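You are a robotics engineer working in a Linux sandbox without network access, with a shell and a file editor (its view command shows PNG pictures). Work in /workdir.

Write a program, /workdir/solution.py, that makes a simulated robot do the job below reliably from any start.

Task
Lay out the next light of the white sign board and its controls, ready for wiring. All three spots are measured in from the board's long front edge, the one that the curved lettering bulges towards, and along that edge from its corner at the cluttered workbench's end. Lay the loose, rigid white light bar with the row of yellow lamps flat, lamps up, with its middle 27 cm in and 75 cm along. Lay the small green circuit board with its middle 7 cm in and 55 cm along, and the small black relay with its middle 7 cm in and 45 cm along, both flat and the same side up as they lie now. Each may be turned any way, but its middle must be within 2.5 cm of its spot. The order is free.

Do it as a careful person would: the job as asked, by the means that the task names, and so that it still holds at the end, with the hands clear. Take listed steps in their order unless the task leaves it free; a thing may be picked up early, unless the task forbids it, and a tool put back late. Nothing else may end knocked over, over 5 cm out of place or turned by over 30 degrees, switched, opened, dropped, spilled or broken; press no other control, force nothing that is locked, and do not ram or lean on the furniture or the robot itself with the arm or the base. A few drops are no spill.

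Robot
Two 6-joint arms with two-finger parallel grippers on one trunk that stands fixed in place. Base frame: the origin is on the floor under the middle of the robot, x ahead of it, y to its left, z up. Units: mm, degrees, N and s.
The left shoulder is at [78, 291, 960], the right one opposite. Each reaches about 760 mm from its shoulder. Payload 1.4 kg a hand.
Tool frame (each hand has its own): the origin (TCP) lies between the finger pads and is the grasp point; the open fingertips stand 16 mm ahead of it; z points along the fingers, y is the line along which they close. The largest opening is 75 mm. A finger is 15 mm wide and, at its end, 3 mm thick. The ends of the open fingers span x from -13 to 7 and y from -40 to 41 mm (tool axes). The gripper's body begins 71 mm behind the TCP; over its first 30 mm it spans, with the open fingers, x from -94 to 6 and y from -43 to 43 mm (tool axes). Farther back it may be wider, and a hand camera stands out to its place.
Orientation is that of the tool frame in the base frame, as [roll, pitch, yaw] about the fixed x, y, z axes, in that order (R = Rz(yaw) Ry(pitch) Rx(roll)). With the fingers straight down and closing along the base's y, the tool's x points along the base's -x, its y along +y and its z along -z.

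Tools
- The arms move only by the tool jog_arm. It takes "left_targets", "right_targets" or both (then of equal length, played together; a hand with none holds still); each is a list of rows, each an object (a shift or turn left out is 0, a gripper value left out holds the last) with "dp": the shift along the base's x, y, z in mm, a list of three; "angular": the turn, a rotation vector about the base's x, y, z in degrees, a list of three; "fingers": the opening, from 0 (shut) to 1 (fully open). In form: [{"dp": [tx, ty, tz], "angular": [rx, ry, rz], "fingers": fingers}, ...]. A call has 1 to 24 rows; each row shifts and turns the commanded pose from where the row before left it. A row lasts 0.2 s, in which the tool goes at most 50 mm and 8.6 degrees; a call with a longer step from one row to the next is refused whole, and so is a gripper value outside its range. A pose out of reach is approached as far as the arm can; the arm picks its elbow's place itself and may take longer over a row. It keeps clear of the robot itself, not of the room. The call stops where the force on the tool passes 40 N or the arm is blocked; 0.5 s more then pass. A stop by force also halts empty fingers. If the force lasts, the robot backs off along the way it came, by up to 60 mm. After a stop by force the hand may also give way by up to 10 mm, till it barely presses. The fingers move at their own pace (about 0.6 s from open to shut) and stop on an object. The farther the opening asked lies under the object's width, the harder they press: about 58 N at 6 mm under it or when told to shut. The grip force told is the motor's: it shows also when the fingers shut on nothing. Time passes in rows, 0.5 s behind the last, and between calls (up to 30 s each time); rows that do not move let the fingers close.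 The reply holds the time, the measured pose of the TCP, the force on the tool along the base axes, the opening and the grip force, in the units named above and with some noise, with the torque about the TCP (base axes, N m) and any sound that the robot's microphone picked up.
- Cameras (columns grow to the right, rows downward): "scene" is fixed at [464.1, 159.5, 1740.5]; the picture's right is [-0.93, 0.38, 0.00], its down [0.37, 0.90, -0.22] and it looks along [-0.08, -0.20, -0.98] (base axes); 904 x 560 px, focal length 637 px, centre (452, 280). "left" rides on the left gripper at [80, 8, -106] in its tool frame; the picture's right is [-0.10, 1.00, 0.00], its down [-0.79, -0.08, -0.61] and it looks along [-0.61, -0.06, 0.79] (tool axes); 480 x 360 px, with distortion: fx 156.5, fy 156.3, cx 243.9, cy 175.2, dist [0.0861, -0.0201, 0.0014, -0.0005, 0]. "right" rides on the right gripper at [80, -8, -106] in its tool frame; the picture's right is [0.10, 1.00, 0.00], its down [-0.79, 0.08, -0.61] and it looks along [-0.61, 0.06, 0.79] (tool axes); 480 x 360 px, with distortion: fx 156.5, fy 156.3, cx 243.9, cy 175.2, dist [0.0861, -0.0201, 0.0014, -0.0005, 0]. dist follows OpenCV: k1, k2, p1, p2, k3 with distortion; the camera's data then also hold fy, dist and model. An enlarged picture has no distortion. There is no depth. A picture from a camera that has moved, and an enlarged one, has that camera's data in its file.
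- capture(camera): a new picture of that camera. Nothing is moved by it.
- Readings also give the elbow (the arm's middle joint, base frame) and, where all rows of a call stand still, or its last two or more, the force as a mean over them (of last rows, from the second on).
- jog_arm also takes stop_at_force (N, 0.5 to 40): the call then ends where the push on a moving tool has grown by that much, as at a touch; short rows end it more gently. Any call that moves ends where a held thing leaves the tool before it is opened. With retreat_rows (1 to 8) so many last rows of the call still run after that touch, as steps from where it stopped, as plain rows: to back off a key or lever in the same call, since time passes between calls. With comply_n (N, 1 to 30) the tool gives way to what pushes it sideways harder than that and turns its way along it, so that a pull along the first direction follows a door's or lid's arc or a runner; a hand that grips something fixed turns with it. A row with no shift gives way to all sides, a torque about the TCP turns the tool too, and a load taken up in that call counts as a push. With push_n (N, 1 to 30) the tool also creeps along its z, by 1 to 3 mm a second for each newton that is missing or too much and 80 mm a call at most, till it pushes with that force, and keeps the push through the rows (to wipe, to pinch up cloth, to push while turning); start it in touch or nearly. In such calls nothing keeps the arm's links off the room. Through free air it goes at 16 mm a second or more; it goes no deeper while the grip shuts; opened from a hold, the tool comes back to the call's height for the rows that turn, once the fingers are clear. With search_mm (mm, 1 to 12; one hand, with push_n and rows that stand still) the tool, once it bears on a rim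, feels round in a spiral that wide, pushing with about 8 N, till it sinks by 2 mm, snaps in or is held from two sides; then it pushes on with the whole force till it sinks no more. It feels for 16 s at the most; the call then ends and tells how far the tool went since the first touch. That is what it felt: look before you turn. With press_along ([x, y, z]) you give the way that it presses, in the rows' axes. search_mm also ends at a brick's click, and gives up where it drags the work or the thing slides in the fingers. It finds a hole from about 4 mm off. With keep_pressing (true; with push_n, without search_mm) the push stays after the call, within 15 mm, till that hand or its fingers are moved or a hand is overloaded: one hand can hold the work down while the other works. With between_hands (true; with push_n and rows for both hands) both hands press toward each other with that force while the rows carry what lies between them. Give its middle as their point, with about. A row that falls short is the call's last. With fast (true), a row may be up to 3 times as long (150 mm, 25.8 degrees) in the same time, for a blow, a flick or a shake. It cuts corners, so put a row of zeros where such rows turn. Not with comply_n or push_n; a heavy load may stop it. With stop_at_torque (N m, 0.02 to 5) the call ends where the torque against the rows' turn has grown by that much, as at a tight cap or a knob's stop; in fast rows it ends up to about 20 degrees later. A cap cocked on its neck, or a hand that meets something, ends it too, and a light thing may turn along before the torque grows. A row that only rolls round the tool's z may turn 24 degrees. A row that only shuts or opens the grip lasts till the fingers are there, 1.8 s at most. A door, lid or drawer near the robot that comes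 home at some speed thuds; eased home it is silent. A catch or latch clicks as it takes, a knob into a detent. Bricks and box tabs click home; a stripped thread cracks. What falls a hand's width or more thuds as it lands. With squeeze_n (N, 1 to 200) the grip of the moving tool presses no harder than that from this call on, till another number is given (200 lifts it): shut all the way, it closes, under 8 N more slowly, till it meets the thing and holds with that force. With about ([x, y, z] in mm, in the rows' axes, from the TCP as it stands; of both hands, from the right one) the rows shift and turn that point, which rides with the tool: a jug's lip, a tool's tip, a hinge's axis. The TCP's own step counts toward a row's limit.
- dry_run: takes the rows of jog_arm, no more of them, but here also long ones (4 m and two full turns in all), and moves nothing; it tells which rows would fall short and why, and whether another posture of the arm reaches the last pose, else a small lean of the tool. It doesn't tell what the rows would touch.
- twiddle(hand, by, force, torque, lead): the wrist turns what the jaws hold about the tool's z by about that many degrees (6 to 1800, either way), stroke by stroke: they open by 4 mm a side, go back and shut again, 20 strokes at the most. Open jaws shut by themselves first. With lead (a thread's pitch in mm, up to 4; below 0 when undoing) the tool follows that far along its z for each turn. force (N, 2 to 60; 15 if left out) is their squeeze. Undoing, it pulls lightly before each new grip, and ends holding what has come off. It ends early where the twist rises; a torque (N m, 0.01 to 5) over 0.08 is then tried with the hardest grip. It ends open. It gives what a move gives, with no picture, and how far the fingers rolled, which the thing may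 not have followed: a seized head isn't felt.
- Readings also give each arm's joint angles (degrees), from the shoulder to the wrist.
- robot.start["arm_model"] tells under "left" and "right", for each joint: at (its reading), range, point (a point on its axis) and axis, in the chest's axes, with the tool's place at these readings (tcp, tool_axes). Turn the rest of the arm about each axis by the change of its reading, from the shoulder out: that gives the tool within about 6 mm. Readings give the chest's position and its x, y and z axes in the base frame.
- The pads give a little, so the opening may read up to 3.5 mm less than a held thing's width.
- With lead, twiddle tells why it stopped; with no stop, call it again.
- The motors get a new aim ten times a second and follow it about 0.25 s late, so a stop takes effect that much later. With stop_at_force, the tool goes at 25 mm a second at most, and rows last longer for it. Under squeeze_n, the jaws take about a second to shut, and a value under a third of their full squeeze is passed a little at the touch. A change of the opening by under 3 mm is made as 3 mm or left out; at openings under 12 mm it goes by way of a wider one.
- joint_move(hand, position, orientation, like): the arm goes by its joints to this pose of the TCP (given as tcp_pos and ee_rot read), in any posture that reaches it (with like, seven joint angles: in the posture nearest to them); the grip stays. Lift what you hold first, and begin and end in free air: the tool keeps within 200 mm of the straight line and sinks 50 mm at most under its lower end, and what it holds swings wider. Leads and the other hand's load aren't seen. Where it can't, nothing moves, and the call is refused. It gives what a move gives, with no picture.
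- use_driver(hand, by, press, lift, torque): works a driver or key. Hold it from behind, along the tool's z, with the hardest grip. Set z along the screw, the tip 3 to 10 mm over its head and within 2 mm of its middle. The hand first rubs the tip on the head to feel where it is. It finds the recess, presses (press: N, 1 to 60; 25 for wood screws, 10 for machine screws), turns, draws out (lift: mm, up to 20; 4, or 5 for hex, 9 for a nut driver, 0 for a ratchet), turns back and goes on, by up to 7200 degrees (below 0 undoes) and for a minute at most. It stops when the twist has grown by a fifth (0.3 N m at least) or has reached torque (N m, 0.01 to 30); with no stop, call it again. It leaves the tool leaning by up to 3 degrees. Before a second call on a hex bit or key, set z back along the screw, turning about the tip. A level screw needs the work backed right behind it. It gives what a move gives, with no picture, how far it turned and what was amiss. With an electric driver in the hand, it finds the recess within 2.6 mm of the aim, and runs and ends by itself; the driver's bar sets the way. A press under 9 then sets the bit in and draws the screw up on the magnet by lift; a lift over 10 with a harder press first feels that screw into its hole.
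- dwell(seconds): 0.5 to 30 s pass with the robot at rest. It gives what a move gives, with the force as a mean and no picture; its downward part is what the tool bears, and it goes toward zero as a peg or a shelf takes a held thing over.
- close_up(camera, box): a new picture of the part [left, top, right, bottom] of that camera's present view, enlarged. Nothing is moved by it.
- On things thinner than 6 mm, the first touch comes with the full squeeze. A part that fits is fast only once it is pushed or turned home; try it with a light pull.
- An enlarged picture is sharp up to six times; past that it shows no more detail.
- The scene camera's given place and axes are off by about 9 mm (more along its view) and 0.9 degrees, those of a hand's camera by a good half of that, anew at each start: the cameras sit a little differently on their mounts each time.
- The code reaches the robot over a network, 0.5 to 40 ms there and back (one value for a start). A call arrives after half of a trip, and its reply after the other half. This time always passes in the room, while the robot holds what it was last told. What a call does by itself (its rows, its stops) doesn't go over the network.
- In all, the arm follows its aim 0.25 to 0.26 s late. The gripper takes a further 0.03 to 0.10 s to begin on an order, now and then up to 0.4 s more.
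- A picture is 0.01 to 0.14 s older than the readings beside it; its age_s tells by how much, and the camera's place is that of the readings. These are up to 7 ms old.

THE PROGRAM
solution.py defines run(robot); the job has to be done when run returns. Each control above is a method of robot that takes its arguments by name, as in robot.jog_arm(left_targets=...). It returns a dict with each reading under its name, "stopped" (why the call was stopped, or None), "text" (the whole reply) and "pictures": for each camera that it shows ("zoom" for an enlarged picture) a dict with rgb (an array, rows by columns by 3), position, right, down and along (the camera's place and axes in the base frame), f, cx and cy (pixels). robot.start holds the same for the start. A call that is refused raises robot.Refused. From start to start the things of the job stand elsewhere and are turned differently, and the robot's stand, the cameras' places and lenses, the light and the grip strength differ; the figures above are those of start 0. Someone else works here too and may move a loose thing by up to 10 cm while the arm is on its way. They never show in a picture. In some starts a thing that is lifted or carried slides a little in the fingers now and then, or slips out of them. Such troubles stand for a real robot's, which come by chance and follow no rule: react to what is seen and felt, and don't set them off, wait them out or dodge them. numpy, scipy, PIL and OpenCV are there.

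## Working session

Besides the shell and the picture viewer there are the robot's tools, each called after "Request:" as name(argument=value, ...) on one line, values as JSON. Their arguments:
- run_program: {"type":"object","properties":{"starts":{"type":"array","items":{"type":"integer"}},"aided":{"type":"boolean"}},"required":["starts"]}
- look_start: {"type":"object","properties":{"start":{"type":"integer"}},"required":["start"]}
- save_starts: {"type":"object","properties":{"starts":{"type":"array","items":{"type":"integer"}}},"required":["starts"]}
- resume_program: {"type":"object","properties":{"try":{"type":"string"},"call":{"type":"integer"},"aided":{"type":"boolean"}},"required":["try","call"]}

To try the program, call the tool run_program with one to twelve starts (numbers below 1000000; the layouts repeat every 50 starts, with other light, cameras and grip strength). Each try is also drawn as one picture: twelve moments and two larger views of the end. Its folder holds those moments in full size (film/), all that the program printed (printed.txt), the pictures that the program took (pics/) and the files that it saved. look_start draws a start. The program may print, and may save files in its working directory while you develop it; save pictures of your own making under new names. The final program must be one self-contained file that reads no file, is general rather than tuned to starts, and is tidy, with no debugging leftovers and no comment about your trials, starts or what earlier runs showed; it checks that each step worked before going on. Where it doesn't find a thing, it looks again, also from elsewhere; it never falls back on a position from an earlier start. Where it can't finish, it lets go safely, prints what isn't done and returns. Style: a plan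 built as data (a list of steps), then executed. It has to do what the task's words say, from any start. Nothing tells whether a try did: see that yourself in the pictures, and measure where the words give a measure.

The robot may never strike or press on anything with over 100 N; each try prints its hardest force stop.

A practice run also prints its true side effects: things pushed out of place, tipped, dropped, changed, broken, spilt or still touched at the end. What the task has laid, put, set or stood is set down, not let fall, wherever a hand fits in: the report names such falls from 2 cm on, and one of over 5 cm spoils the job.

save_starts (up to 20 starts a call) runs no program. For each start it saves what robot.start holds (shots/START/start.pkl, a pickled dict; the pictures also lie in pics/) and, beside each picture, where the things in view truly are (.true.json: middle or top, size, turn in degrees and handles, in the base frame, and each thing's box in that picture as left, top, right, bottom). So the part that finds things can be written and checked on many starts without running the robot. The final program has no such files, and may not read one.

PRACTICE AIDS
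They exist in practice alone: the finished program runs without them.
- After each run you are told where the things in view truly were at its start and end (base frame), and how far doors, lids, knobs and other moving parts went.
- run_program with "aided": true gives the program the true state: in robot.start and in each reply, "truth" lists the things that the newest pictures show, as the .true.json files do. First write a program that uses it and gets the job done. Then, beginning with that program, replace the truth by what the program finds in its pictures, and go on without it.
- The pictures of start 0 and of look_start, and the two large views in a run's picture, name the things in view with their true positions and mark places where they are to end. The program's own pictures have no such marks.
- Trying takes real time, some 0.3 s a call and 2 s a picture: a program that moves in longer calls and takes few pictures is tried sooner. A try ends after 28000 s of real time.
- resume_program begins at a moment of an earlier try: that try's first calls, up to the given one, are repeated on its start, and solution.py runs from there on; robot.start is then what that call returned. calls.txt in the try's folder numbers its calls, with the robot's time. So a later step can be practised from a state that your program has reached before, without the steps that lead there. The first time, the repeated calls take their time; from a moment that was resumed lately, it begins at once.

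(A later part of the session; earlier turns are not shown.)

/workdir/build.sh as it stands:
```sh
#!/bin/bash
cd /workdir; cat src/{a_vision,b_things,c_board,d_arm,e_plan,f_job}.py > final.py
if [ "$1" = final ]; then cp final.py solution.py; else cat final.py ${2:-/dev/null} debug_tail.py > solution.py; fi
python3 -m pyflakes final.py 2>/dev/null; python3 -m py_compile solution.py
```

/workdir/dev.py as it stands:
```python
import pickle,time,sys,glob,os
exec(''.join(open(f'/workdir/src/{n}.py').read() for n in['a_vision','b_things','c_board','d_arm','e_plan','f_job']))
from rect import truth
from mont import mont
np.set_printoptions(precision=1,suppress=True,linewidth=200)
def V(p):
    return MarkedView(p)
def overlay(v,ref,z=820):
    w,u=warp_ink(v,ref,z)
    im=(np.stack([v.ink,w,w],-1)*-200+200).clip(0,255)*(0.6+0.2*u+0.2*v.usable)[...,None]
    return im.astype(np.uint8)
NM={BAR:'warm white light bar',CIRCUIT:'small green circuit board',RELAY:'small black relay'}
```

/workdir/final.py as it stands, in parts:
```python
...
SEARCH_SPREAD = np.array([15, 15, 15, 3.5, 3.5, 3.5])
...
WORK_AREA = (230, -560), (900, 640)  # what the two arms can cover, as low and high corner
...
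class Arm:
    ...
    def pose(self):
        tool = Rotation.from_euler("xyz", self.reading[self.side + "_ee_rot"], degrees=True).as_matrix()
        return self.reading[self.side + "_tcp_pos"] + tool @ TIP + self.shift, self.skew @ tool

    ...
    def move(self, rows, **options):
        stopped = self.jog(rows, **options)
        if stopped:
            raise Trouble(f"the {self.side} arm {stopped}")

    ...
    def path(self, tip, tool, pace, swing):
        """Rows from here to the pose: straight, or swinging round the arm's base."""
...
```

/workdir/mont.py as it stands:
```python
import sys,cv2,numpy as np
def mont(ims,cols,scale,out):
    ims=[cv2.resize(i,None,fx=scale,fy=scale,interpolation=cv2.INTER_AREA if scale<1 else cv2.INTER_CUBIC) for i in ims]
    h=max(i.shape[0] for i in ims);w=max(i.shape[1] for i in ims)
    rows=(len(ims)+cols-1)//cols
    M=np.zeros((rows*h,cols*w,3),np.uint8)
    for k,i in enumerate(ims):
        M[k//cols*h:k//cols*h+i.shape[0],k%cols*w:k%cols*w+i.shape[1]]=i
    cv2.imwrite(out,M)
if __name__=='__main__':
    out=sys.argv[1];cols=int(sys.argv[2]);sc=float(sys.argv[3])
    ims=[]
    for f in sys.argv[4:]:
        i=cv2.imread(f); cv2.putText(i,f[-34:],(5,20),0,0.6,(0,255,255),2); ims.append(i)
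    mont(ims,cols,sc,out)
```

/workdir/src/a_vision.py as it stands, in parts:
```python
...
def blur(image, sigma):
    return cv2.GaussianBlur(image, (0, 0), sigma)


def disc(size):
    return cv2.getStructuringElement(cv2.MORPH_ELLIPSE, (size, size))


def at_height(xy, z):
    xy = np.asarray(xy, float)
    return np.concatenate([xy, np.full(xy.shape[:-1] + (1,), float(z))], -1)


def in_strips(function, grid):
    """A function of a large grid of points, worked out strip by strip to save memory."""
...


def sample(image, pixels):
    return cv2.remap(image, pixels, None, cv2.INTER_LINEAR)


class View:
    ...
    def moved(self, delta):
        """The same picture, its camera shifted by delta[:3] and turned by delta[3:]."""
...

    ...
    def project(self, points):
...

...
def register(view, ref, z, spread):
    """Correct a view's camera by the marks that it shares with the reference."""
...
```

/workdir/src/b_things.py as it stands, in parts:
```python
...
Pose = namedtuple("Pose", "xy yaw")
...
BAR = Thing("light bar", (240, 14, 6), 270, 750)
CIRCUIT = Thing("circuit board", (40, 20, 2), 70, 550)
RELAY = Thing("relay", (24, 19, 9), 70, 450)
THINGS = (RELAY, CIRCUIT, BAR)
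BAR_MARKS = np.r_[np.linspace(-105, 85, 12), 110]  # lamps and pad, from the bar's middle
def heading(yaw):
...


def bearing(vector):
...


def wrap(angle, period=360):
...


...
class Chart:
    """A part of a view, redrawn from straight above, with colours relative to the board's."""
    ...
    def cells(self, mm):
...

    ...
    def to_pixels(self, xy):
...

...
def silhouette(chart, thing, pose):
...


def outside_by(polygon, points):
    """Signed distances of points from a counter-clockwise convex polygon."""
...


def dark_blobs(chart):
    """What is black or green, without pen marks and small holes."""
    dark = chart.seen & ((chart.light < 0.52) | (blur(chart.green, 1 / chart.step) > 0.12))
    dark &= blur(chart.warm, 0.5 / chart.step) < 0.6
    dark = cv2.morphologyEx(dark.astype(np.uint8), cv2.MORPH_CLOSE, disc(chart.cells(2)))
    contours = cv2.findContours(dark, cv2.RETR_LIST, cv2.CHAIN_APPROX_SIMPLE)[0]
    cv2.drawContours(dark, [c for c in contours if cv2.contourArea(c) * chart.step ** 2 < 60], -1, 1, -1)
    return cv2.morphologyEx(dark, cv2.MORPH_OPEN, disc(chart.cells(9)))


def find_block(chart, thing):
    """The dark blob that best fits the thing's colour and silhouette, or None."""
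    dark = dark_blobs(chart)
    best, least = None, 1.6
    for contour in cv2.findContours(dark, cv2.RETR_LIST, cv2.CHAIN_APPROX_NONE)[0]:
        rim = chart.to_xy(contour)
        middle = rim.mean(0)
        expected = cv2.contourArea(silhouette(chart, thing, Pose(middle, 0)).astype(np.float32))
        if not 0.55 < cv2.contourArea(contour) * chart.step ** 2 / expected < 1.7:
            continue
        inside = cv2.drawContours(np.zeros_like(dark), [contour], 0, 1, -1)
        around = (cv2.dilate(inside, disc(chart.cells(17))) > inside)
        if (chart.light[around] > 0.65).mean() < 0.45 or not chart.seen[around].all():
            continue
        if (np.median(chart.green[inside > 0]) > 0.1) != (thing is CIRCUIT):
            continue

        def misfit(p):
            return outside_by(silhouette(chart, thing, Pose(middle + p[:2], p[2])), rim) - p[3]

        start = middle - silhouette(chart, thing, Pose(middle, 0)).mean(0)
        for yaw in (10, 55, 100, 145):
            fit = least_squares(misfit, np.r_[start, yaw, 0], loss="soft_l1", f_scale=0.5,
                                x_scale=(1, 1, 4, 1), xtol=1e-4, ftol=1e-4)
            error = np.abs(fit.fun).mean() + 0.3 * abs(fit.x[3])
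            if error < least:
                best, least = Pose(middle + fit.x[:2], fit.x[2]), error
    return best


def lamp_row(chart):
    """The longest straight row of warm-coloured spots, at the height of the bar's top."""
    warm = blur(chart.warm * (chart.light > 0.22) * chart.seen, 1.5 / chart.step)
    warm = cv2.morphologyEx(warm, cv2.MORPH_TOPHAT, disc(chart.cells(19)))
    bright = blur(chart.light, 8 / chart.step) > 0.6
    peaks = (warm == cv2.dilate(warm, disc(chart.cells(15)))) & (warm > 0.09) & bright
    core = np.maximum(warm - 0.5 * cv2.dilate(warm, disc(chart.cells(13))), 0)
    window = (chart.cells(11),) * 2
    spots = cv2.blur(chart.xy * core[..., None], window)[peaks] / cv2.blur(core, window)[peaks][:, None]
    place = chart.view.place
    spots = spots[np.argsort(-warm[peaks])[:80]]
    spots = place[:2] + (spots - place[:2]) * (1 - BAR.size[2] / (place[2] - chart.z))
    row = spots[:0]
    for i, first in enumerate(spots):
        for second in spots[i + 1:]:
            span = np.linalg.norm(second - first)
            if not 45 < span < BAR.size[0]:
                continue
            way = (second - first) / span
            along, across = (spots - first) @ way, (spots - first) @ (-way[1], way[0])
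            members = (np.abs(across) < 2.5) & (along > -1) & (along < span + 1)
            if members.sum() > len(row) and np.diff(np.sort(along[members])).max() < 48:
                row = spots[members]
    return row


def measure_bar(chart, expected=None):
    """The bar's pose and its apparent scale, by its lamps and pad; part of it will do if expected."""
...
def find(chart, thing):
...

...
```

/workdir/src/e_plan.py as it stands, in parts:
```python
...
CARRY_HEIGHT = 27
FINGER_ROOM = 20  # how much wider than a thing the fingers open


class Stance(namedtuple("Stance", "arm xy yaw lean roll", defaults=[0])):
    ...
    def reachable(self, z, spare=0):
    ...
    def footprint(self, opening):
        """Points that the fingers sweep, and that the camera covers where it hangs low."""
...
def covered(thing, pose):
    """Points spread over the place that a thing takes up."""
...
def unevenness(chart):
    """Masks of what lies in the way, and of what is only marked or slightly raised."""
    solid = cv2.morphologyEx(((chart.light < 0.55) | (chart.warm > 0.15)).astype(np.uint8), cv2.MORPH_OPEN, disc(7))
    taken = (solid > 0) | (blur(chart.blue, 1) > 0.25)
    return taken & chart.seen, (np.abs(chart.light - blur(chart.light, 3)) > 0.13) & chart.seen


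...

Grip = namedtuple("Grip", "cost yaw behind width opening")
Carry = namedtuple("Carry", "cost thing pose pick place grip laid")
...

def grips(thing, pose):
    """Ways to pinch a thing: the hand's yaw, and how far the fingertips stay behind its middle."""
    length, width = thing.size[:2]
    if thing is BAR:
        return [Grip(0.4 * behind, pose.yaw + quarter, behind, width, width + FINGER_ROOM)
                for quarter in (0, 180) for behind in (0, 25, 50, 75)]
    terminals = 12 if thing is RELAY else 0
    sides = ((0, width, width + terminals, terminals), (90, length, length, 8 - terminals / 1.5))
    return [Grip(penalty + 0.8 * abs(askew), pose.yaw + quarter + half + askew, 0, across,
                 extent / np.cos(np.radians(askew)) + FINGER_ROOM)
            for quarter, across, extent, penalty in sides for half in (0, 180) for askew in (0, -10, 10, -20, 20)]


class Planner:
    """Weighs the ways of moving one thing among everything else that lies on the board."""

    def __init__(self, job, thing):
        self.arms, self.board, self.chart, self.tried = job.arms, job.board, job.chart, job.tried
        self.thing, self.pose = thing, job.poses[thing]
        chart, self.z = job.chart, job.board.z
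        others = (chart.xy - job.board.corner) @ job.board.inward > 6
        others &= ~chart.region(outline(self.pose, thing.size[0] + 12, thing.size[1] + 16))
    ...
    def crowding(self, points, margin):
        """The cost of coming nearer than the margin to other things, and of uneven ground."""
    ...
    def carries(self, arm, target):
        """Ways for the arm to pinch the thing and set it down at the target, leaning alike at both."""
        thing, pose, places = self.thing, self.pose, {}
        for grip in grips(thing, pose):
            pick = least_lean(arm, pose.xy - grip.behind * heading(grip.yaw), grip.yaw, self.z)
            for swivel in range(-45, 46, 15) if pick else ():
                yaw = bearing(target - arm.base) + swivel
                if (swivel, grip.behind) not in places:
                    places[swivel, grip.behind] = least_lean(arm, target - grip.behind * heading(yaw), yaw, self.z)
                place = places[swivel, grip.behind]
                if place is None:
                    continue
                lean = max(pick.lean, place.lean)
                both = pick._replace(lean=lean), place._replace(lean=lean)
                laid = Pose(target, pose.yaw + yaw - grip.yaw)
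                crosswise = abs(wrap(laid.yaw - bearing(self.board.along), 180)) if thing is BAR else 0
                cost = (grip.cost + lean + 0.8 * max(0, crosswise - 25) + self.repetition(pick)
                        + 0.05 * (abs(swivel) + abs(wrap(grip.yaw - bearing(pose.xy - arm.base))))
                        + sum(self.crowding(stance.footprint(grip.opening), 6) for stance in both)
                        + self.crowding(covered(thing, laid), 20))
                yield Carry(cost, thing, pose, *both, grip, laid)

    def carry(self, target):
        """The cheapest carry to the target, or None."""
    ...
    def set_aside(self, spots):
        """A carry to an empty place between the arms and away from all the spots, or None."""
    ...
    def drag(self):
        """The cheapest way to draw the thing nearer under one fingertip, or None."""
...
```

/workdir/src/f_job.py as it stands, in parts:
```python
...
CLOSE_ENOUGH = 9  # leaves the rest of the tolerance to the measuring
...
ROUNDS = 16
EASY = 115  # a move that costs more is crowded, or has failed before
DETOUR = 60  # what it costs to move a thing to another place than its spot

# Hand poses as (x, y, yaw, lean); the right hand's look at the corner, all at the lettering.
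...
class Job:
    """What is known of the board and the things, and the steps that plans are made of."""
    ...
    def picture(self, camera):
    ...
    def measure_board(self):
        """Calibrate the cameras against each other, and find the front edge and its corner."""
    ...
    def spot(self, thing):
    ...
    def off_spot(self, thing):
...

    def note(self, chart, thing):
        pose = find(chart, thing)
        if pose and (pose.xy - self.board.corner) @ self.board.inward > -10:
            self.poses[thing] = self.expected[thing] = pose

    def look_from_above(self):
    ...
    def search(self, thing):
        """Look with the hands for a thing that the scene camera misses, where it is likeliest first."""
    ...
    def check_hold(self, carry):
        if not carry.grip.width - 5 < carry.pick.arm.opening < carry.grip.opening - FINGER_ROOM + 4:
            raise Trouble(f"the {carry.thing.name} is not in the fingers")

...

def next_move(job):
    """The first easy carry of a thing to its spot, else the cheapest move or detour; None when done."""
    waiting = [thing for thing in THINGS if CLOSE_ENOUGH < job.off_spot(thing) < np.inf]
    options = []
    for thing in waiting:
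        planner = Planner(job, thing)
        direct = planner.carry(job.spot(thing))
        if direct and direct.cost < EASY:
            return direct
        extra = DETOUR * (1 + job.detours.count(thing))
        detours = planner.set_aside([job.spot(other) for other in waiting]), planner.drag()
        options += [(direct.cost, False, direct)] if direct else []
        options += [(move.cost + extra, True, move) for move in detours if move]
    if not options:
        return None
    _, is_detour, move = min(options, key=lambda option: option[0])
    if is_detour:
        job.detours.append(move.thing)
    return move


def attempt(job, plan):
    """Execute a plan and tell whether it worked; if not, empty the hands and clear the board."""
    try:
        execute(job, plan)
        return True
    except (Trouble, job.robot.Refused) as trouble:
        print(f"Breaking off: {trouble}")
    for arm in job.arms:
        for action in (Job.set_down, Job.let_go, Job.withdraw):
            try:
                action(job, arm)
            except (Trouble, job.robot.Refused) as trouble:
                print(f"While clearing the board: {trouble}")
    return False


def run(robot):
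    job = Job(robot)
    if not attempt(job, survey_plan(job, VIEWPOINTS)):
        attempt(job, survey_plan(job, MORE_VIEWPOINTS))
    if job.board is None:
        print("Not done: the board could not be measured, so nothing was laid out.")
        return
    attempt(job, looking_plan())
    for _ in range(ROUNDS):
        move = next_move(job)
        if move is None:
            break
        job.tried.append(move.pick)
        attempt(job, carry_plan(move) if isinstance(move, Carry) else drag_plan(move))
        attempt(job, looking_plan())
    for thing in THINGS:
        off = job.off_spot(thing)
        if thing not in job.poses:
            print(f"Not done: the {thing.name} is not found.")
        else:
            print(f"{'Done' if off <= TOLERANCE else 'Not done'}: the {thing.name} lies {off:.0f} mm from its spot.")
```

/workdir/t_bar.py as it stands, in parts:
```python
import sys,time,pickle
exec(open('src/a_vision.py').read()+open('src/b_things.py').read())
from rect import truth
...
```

```bash
cd /workdir && for s in 1 6 8 9; do echo == $s; grep -B5 -A1 TROUBLE runs/007_start$s/trace.txt | grep -v ' reg ' | cut -c1-150; done; cat > rp.py <<'E'
from dev import *
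import re
def load(d):
    log,start=pickle.load(open(d+'/log.pkl','rb'))
    P={n:p for n,c,p in log}; C={n:c for n,c,p in log}
    T=open(d+'/trace.txt').read()
    l=[x for x in T.split('\n') if 'measure_board' in x][-1]
    z=float(re.search(r' z ([\d.]+)',l)[1]); se=np.array(eval(re.search(r'scene (\[.*?\])',l)[1]))
    def scene_before(n): return V(P[max(k for k in P if k<=n and C[k]=='scene')]).moved(se)
    return P,C,T,z,scene_before
def chart_im(ch,s=2):
    im=sample(ch.view.rgb,in_strips(lambda xy: ch.view.project(at_height(xy,ch.z)),ch.xy))[...,::-1]
    return cv2.resize(np.ascontiguousarray(im),None,fx=s,fy=s)
E
```

```text
== 1
      . 40 right 3 [  0.4   0.4 -12.3] [530.5, -150.3, 838.6] [178.3, 9.9, -168.8] 44.0 [4.2, 1.6, 0.9]
      . 41 right 1 [ 0  0 -4] [531.2, -150.1, 837.4] [178.2, 10.1, -168.8] 44.0 [3.0, 0.9, 0.6]
      . 42 right 1 [ 0  0 -4] [531.4, -150.6, 837.2] [178.3, 10.2, -168.9] 44.0 [11.3, 3.2, 3.5]
 42 descend right@[ 526.2 -148.9] yaw 15 lean 10 roll 0 | err [ 3.  -0.2  2.9] [-0.1 -0.7 -0.4] op 44.0 0.1
      . 43 right 4 [0 0 0] [531.7, -150.9, 836.8] [178.4, 10.4, -169.0] 18.5 [-1.2, -0.5, 1.9]
   TROUBLE the relay is not in the fingers
 43 pinch relay | h 2.5 op 18.5 17.1
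== 6
      . 105 left 4 [-1.   1.8 25.5] [353.4, 64.8, 843.3] [-176.8, 34.8, 92.3] 12.9 [1.1, 0.1, -2.9]
      . 106 left 2 [ 4.9 -3.7 17.2] [359.4, 60.8, 862.1] [-179.1, 35.5, 90.9] 12.9 [0.9, 0.2, -3.3]
106 lift light bar | h 24.2 op 12.9 20.0
      ! 107 stopped in row 6 (left hand): the held thing left the tool; the commanded pose is now the measured one []
      . 107 left 6 [71.5 -4.6  0.9] [423.3, 52.0, 872.4] [179.4, 36.4, 96.3] 0.0 [0.1, 0.5, -0.3]
   TROUBLE the left arm stopped in row 6 (left hand): the held thing left the tool; the commanded pose is now the measured one
107 transport light bar | h 34.6 op 0.0 39.6
== 8
      . 103 left 4 [ 1.5  0.9 24.5] [426.2, 180.0, 839.3] [-176.0, 20.8, 88.2] 13.2 [1.0, -0.8, -2.0]
      . 104 left 2 [ 3.2 -1.1 15.7] [429.6, 179.9, 854.3] [-176.7, 20.9, 87.7] 13.2 [-3.5, -0.5, -3.0]
104 lift light bar | h 22.3 op 13.2 15.9
      ! 105 stopped in row 6 (left hand): the held thing left the tool; the commanded pose is now the measured one []
      . 105 left 6 [ 74.9 -46.4   3.1] [497.0, 139.9, 865.2] [-178.9, 21.3, 99.4] 0.0 [-0.4, 0.6, 0.6]
   TROUBLE the left arm stopped in row 6 (left hand): the held thing left the tool; the commanded pose is now the measured one
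105 transport light bar | h 33.2 op 0.0 24.1
== 9
      . 68 left 4 [0 0 0] [625.1, 140.1, 845.8] [-176.9, 33.1, -170.2] 39.1 [-0.9, -0.3, 4.6]
 68 pinch circuit board | h 0.8 op 39.1 16.6
      . 69 left 4 [-3.3 -0.1 26.2] [619.4, 141.9, 857.3] [-177.7, 31.0, -170.7] 39.1 [-5.3, 1.0, -0.8]
      ! 70 stopped in row 1 (left hand): the held thing left the tool; the commanded pose is now the measured one []
      . 70 left 1 [ 1.9 -1.5 11.8] [618.9, 140.7, 864.2] [-177.2, 31.0, -170.6] 26.0 [-13.1, 4.0, -2.1]
   TROUBLE the left arm stopped in row 1 (left hand): the held thing left the tool; the commanded pose is now the measured one
 70 lift circuit board | h 19.1 op 26.0 0.0
--
      . 82 left 3 [0 0 0] [241.3, 518.7, 995.3] [-175.6, 11.9, -142.8] 40.7 [2.3, 0.5, 1.0]
      . 83 left 24 [ 335.1 -293.   -62.8] [575.3, 225.7, 939.0] [176.9, 38.2, 115.9] 40.7 [-8.2, 0.2, -0.9]
      . 84 left 4 [ 15.6 -73.6 -14.5] [592.0, 153.0, 923.9] [175.1, 39.5, 101.9] 40.7 [-14.6, 0.4, -3.0]
 84 hover left@[609.5 145.5] yaw -76 lean 37 roll 0 80 | err [-14.3 -22.5  79.4] [ 0.2  0.5 -0.1] op 40.7 0.0
   TROUBLE the circuit board is not where it was
 85 check_aim circuit board | h 81.3 op 40.7 0.0 shift [-9.   4.8 -7.2] skew [ 1.9  3.  -0.7]
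--
      . 142 left 2 [ 4.8 -2.  16.2] [355.0, 84.1, 866.1] [177.4, 27.4, 89.7] 13.1 [5.4, -2.5, -0.1]
142 lift light bar | h 25.0 op 13.1 16.5
      . 143 left 6 [74.1 -1.2  0.6] [429.2, 81.7, 873.1] [176.5, 28.1, 97.2] 13.1 [-6.3, 2.7, -1.7]
      ! 144 stopped in row 6 (left hand): the held thing left the tool; the commanded pose is now the measured one []
      . 144 left 6 [76.7 12.3 -2.3] [506.9, 93.8, 874.8] [177.5, 28.8, 106.9] 0.0 [0.6, -0.7, 0.0]
   TROUBLE the left arm stopped in row 6 (left hand): the held thing left the tool; the commanded pose is now the measured one
144 transport light bar | h 33.7 op 0.0 23.6
```

```bash
cd /workdir && grep -B2 -A1 TROUBLE runs/007_start3/trace.txt | cut -c1-170; cat > t2.py <<'E'
from rp import *
ims=[]
for d,n,thing in (('runs/007_start9',85,CIRCUIT),('runs/007_start3',int(sys.argv[1]),BAR)):
    P,C,T,z,sb=load(d); sc=sb(n); pose=find(Chart(sc,z,*WORK_AREA),thing); print(pose)
    v,m,g=register(V(P[n]),sc,z,SEARCH_SPREAD)
    reach=thing.size[0]/2+50; ch=Chart(v,z,pose.xy-reach,pose.xy+reach,0.7)
    im=chart_im(ch,1)
    if thing is BAR:
        print(measure_bar(ch,pose)); 
        for p in ch.to_pixels(lamp_row(ch)): cv2.circle(im,tuple(p),4,(0,0,255))
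    else:
        dark=dark_blobs(ch); gap=outside_by(silhouette(ch,thing,pose),ch.xy.reshape(-1,2))
        print(dark.ravel()[gap<-4].mean(),dark.ravel()[(gap>4)&(gap<8)].mean())
        cv2.drawContours(im,cv2.findContours(dark,cv2.RETR_LIST,cv2.CHAIN_APPROX_NONE)[0],-1,(0,255,255))
    cv2.polylines(im,[ch.to_pixels(silhouette(ch,thing,pose))],True,(0,0,255))
    ims.append(np.hstack([v.rgb[...,::-1],cv2.resize(im,(360,360))]))
cv2.imwrite('my/a.png',np.vstack(ims))
E
python3 t2.py $(grep -A1 TROUBLE runs/007_start3/trace.txt | tail -1 | awk '{print $1}')
```

```text
 89 hover left@[499.  179.9] yaw 90 lean 25 roll 0 80 | err [ 7.3 26.5 79.8] [ 0.  -0.1 -0.1] op 33.8 0.1
      reg 78/88
   TROUBLE the light bar is not where it was
 90 check_aim light bar | h 83.0 op 33.8 0.1 shift [ 9.7 -1.3  6.4] skew [ 0.6 -1.6  2.4]
Pose(xy=array([609.5, 145.6]), yaw=np.float64(94.01128419341117))
0.3129175946547884 0.0
Pose(xy=array([499.2, 204.9]), yaw=89.72755942324163)
(Pose(xy=array([335.2, 198.2]), yaw=89.97455234068781), np.float64(1.0220879707039567))
```

View /workdir/my/a.png

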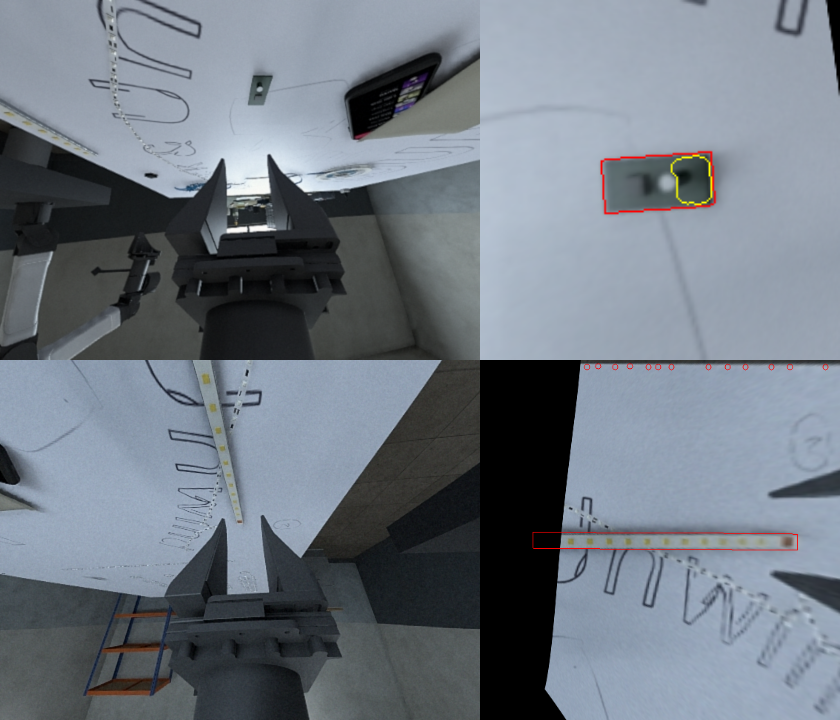

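```bash
cd /workdir && python3 - <<'E'
p='src/b_things.py'; s=open(p).read()
a=s.index('def lamp_row'); 
s=s[:a]+'''def warm_spots(chart):
    """Small warm-coloured spots on light ground, placed at the height of the bar's top."""
    warm = blur(chart.warm * (chart.light > 0.22) * chart.seen, 1.5 / chart.step)
    warm = cv2.morphologyEx(warm, cv2.MORPH_TOPHAT, disc(chart.cells(19)))
    bright = blur(chart.light, 8 / chart.step) > 0.6
    peaks = (warm == cv2.dilate(warm, disc(chart.cells(15)))) & (warm > 0.09) & bright
    core = np.maximum(warm - 0.5 * cv2.dilate(warm, disc(chart.cells(13))), 0)
    window = (chart.cells(11),) * 2
    spots = cv2.blur(chart.xy * core[..., None], window)[peaks] / cv2.blur(core, window)[peaks][:, None]
    place = chart.view.place
    return place[:2] + (spots[np.argsort(-warm[peaks])[:100]] - place[:2]) * (1 - BAR.size[2] / (place[2] - chart.z))


def longest_row(spots):
    """Which of the spots make the longest straight row that has no wide gap."""
    row = np.zeros(len(spots), bool)
    for i, first in enumerate(spots):
        for second in spots[i + 1:]:
            span = np.linalg.norm(second - first)
            if not 45 < span < BAR.size[0]:
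                continue
            way = (second - first) / span
            along, across = (spots - first) @ way, (spots - first) @ (-way[1], way[0])
            members = (np.abs(across) < 2.5) & (along > -1) & (along < span + 1)
            if members.sum() > row.sum() and np.diff(np.sort(along[members])).max() < 48:
                row = members
    return row


def bar_fits(row, needed):
    """Score, pose and apparent scale for each way in which a row matches the bar's lamps and pad."""
    middle = row.mean(0)
    axis = np.linalg.svd(row - middle)[2][0]
    for way in (axis, -axis):
        along = (row - middle) @ way
        for shift in (along[:, None] - BAR_MARKS).ravel():
            spots, marks = np.nonzero(np.abs(along[:, None] - shift - BAR_MARKS) < 4.5)
            if len(spots) >= needed:
                scale, centre = np.polyfit(BAR_MARKS[marks], along[spots], 1)
                scatter = np.std(along[spots] - scale * BAR_MARKS[marks])
                if scatter < 1.5:
                    yield len(spots) - scatter, Pose(middle + way * centre, bearing(way)), scale


def measure_bar(chart, expected=None):
    """The bar's pose and its apparent scale, or two Nones; part of the bar will do where it is expected."""
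    spots, needed = warm_spots(chart), len(BAR_MARKS) - 1
    if expected:
        spots, needed = spots[np.abs((spots - expected.xy) @ heading(expected.yaw + 90)) < 20], 4
    fits = [(-np.inf, None, None)]
    for _ in range(3):
        row = longest_row(spots)
        if row.sum() >= needed:
            fits += [(score - (np.linalg.norm(pose.xy - expected.xy) / 30 if expected else 0), pose, scale)
                     for score, pose, scale in bar_fits(spots[row], needed)]
        spots = spots[~row]
    return max(fits, key=lambda fit: fit[0])[1:]


def find(chart, thing):
    if thing is BAR:
        return measure_bar(chart)[0]
    return find_block(chart, thing, 0.52) or find_block(chart, thing, 0.38) or find_block(chart, thing, 0.72)


def lies_at(view, z, thing, pose):
    """Whether a hand's close view shows the thing at this pose."""
    reach = thing.size[0] / 2 + 50
    chart = Chart(view, z, pose.xy - reach, pose.xy + reach, 0.7)
    if thing is BAR:
        seen = measure_bar(chart, pose)[0]
        return seen is not None and np.linalg.norm(seen.xy - pose.xy) < 6 and abs(wrap(seen.yaw - pose.yaw, 180)) < 8
    gap = outside_by(silhouette(chart, thing, pose), chart.xy.reshape(-1, 2))
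    inside, around = chart.light.ravel()[gap < -3], chart.light.ravel()[(gap > 4) & (gap < 8)]
    level = 0.3 * np.median(inside) + 0.7 * np.median(around)
    return (np.median(inside) < 0.85 * np.median(around) and (inside < level).mean() > 0.85
            and (around < (np.median(inside) + level) / 2).mean() < 0.25)
'''
s=s.replace('def dark_blobs(chart):','def dark_blobs(chart, level):').replace('(chart.light < 0.52) | (blur','(chart.light < level) | (blur')
s=s.replace('def find_block(chart, thing):','def find_block(chart, thing, level):').replace('dark = dark_blobs(chart)\n    best','dark = dark_blobs(chart, level)\n    best')
s=s.replace("inside > 0]) > 0.1) !=","inside > 0]) > 0.06) !=")
open(p,'w').write(s)
p='src/e_plan.py'; s=open(p).read()
a=s.index('def grips('); b=s.index('class Planner')
s=s[:a]+'''def grips(thing, pose):
    """Ways to pinch a thing: the hand's yaw, and how far the fingertips stay behind its middle."""
    length, width = thing.size[:2]
    if thing is BAR:
        return [Grip(0.4 * behind, pose.yaw + half, behind, width + FINGER_ROOM)
                for half in (0, 180) for behind in (0, 25, 50, 75)]
    sides = ((0, width + TERMINALS, 12), (90, length + 4, 0)) if thing is RELAY else ((0, width, 0), (90, length, 8))
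    return [Grip(penalty + 0.8 * abs(askew), pose.yaw + quarter + half + askew, 0,
                 extent / np.cos(np.radians(askew)) + FINGER_ROOM)
            for quarter, extent, penalty in sides for half in (0, 180) for askew in (0, -10, 10, -20, 20)]


'''+s[b:]
s=s.replace('"cost yaw behind width opening"','"cost yaw behind opening"')
s=s.replace("FINGER_ROOM = 20  # how much wider than a thing the fingers open\n","FINGER_ROOM = 20  # how much wider than a thing the fingers open\nTERMINALS = 12  # room for the relay's terminals, on whichever long side they are\n")
open(p,'w').write(s)
p='src/f_job.py'; s=open(p).read()
s=s.replace("carry.grip.width - 5 <","carry.thing.size[1] - 5 <")
open(p,'w').write(s)
E
cat > t4.py <<'E'
# replay of all check_aim calls: true pose must pass, displaced poses should fail
from rp import *
rng=np.random.default_rng(0)
res=[]
for d in sorted(glob.glob(sys.argv[1])):
    if not os.path.exists(d+'/log.pkl'): continue
    P,C,T,z,sb=load(d); cache={}
    for n,name in re.findall(r'^ *(\d+) check_aim (relay|circuit board|light bar) \|',T,re.M):
        n=int(n); thing=[t for t in THINGS if t.name==name][0]; k=max(k for k in P if k<=n and C[k]=='scene')
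        if k not in cache:
            sc=sb(n); ch=Chart(sc,z,*WORK_AREA); cache={k:(sc,find(ch,thing))}
        sc,pose=cache[k]
        if pose is None: print(d,n,'none'); continue
        v,m,g=register(V(P[n]),sc,z,SEARCH_SPREAD)
        ok=lies_at(v,z,thing,pose)
        row=[np.mean([lies_at(v,z,thing,Pose(pose.xy+r*heading(a+rng.uniform(0,90)),pose.yaw)) for a in (0,90,180,270)]) for r in (3,7,12,20)]
        res.append((THINGS.index(thing),ok,*row))
        if not ok: print('FAIL',d,n,name)
res=np.array(res,float)
for i in range(3): print(THINGS[i].name,(res[:,0]==i).sum(),np.round(res[res[:,0]==i,1:].mean(0),2).tolist())
E
time python3 t4.py 'runs/007_start[1-9]'
```

```text
relay 14 [1.0, 1.0, 0.54, 0.11, 0.0]
circuit board 15 [1.0, 1.0, 0.55, 0.02, 0.0]
light bar 19 [1.0, 1.0, 0.18, 0.07, 0.11]
real	1m4.733s
user	1m5.566s
sys	0m0.540s
```

```bash
cd /workdir && cat > t5.py <<'E'
# replay survey + planner view
from rp import *
class R:
    def __init__(s,d):
        s.log,s.start=pickle.load(open(d+'/log.pkl','rb')); s.i=0
    def capture(s,camera):
        n,c,p=s.log[s.i]; s.i+=1; assert c==camera; return {'pictures':{c:p}}
def survey(d):
    r=R(d); job=Job(r)
    for a in job.arms: a.reading=dict(a.reading,**{a.side+"_opening":50})
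    for arm in reversed(job.arms):
        for _ in range(3): job.views[arm].append(job.picture(arm.side))
    job.measure_board(); return r,job
if __name__=='__main__':
    r,job=survey(sys.argv[1])
    sc=[i for i,(n,c,p) in enumerate(r.log) if c=='scene']
    r.i=sc[int(sys.argv[2])]; job.look_from_above()
    pl=Planner(job,BAR)
    for c in sorted((c for a in job.arms for c in pl.carries(a,job.spot(BAR))),key=lambda c:c.cost)[:12]:
        print(round(c.cost),c.pick.arm.side,round(c.pick.yaw),c.pick.lean,c.grip.behind,round(wrap(c.place.yaw)),c.pick.reachable(pl.z),c.place.reachable(pl.z))
    im=chart_im(job.chart,1); im[pl.free==0]=im[pl.free==0]//2+np.array([0,0,120],np.uint8)
    cv2.imwrite('my/a.png',im)
E
python3 t5.py runs/007_start64 3
```

```text
69 left 90 19 25 -32 True True
70 left 270 19 25 -32 True True
71 left 90 25 0 -32 True True
74 left 270 25 0 -32 True True
82 left 90 13 50 -32 True True
82 left 270 13 50 -32 True True
84 right 90 49 50 69 True True
84 left 90 28 0 28 True True
85 left 90 22 0 -17 True True
85 right 90 43 75 54 True True
85 left 90 22 25 28 True True
86 left 270 22 25 28 True True
```

View /workdir/my/a.png

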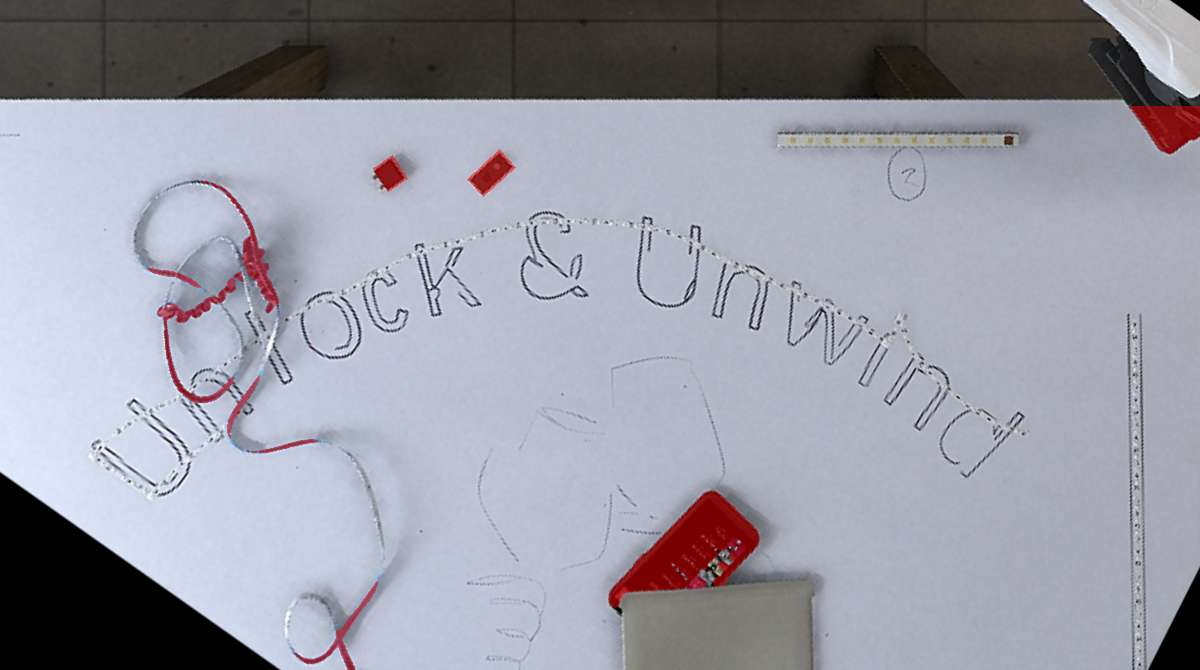

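```bash
cd /workdir && cat > t6.py <<'E'
from t5 import *
r,job=survey('runs/007_start64')
sc=[i for i,(n,c,p) in enumerate(r.log) if c=='scene']
r.i=sc[3]; job.look_from_above(); pl=Planner(job,BAR)
for c in pl.carries(job.arms[0],job.spot(BAR)):
    if c.grip.behind==25 and abs(c.pick.yaw-90)<5:
        pts=covered(BAR,c.laid); col,row=pl.chart.to_pixels(pts).T
        print(round(c.cost),c.pick.lean,round(c.place.yaw),[round(pl.crowding(s.footprint(34),6)) for s in (c.pick,c.place)],round(pl.crowding(pts,20)),pl.free[row,col].min(),pts[pl.free[row,col].argmin()])
ch=job.chart; m=(pl.free==0)&(np.linalg.norm(ch.xy-job.spot(BAR),axis=-1)<140)&(ch.xy[...,0]<680)
print(ch.xy[m],ch.light[m],ch.warm[m],blur(ch.blue,1)[m])
E
python3 t6.py
```

```text
175 22 -62 [0, 0] 134 3.2793 [559.2 195.9]
189 19 -47 [0, 0] 140 2.865 [555.2 193. ]
69 19 -32 [0, 0] 9 20.665901 [541.9 179.7]
87 19 -17 [0, 0] 15 30.124609 [716.1 107.2]
197 19 -2 [0, 3] 109 6.8465 [719.4 138.4]
215 19 13 [0, 3] 135 3.6936 [717.7 155.8]
85 22 28 [0, 6] 12 28.755308 [708.5 185.8]
[[558. 193.]] [0.] [-1.6] [0.3]
```

```bash
cd /workdir && python3 - <<'E'
p='src/e_plan.py'; s=open(p).read()
s=s.replace("(blur(chart.blue, 1) > 0.25)","(blur(chart.blue * (chart.light > 0.3), 1.2) > 0.22)")
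s=s.replace('''        thing, pose, places = self.thing, self.pose, {}
''','''        thing, pose, places = self.thing, self.pose, {}
        passing = 0.25 * self.crowding(np.linspace(pose.xy, target, 40), 30)
''').replace("cost = (grip.cost + lean + 0.8","cost = (passing + grip.cost + lean + 0.8")
open(p,'w').write(s)
p='src/f_job.py'; s=open(p).read()
a=s.index('def next_move'); b=s.index('def attempt')
s=s[:a]+'''def next_move(job):
    """The cheapest move that brings a thing to its spot, or within reach, or out of the way; else None."""
    waiting = [thing for thing in THINGS if CLOSE_ENOUGH < job.off_spot(thing) < np.inf]
    options = []
    for thing in waiting:
        planner = Planner(job, thing)
        later = BAR_LATER if thing is BAR else 0
        direct = planner.carry(job.spot(thing))
        if direct:
            options.append((direct.cost + later, direct))
        if not direct or direct.cost > DETOUR:
            later += DETOUR * (job.detours.count(thing) + bool(direct))
            detours = planner.set_aside([job.spot(other) for other in THINGS]), planner.drag()
            options += [(move.cost + later, move) for move in detours if move]
    return min(options, key=lambda option: option[0], default=(0, None))[1]


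'''+s[b:]
s=s.replace('''EASY = 115  # a move that costs more is crowded, or has failed before
DETOUR = 60  # what it costs to move a thing to another place than its spot
''','''DETOUR = 100  # the extra cost of moving a thing to another place than its spot
BAR_LATER = 50  # the extra cost that lets the small things go first
''')
s=s.replace('''        job.tried.append(move.pick)
''','''        job.remember(move)
''')
s=s.replace('''    def note(self, chart''','''    def remember(self, move):
        self.tried.append(move.pick)
        if not np.allclose(move.laid.xy, self.spot(move.thing)):
            self.detours.append(move.thing)

    def note(self, chart''')
open(p,'w').write(s)
E
./build.sh
```

```text
(no output)
```

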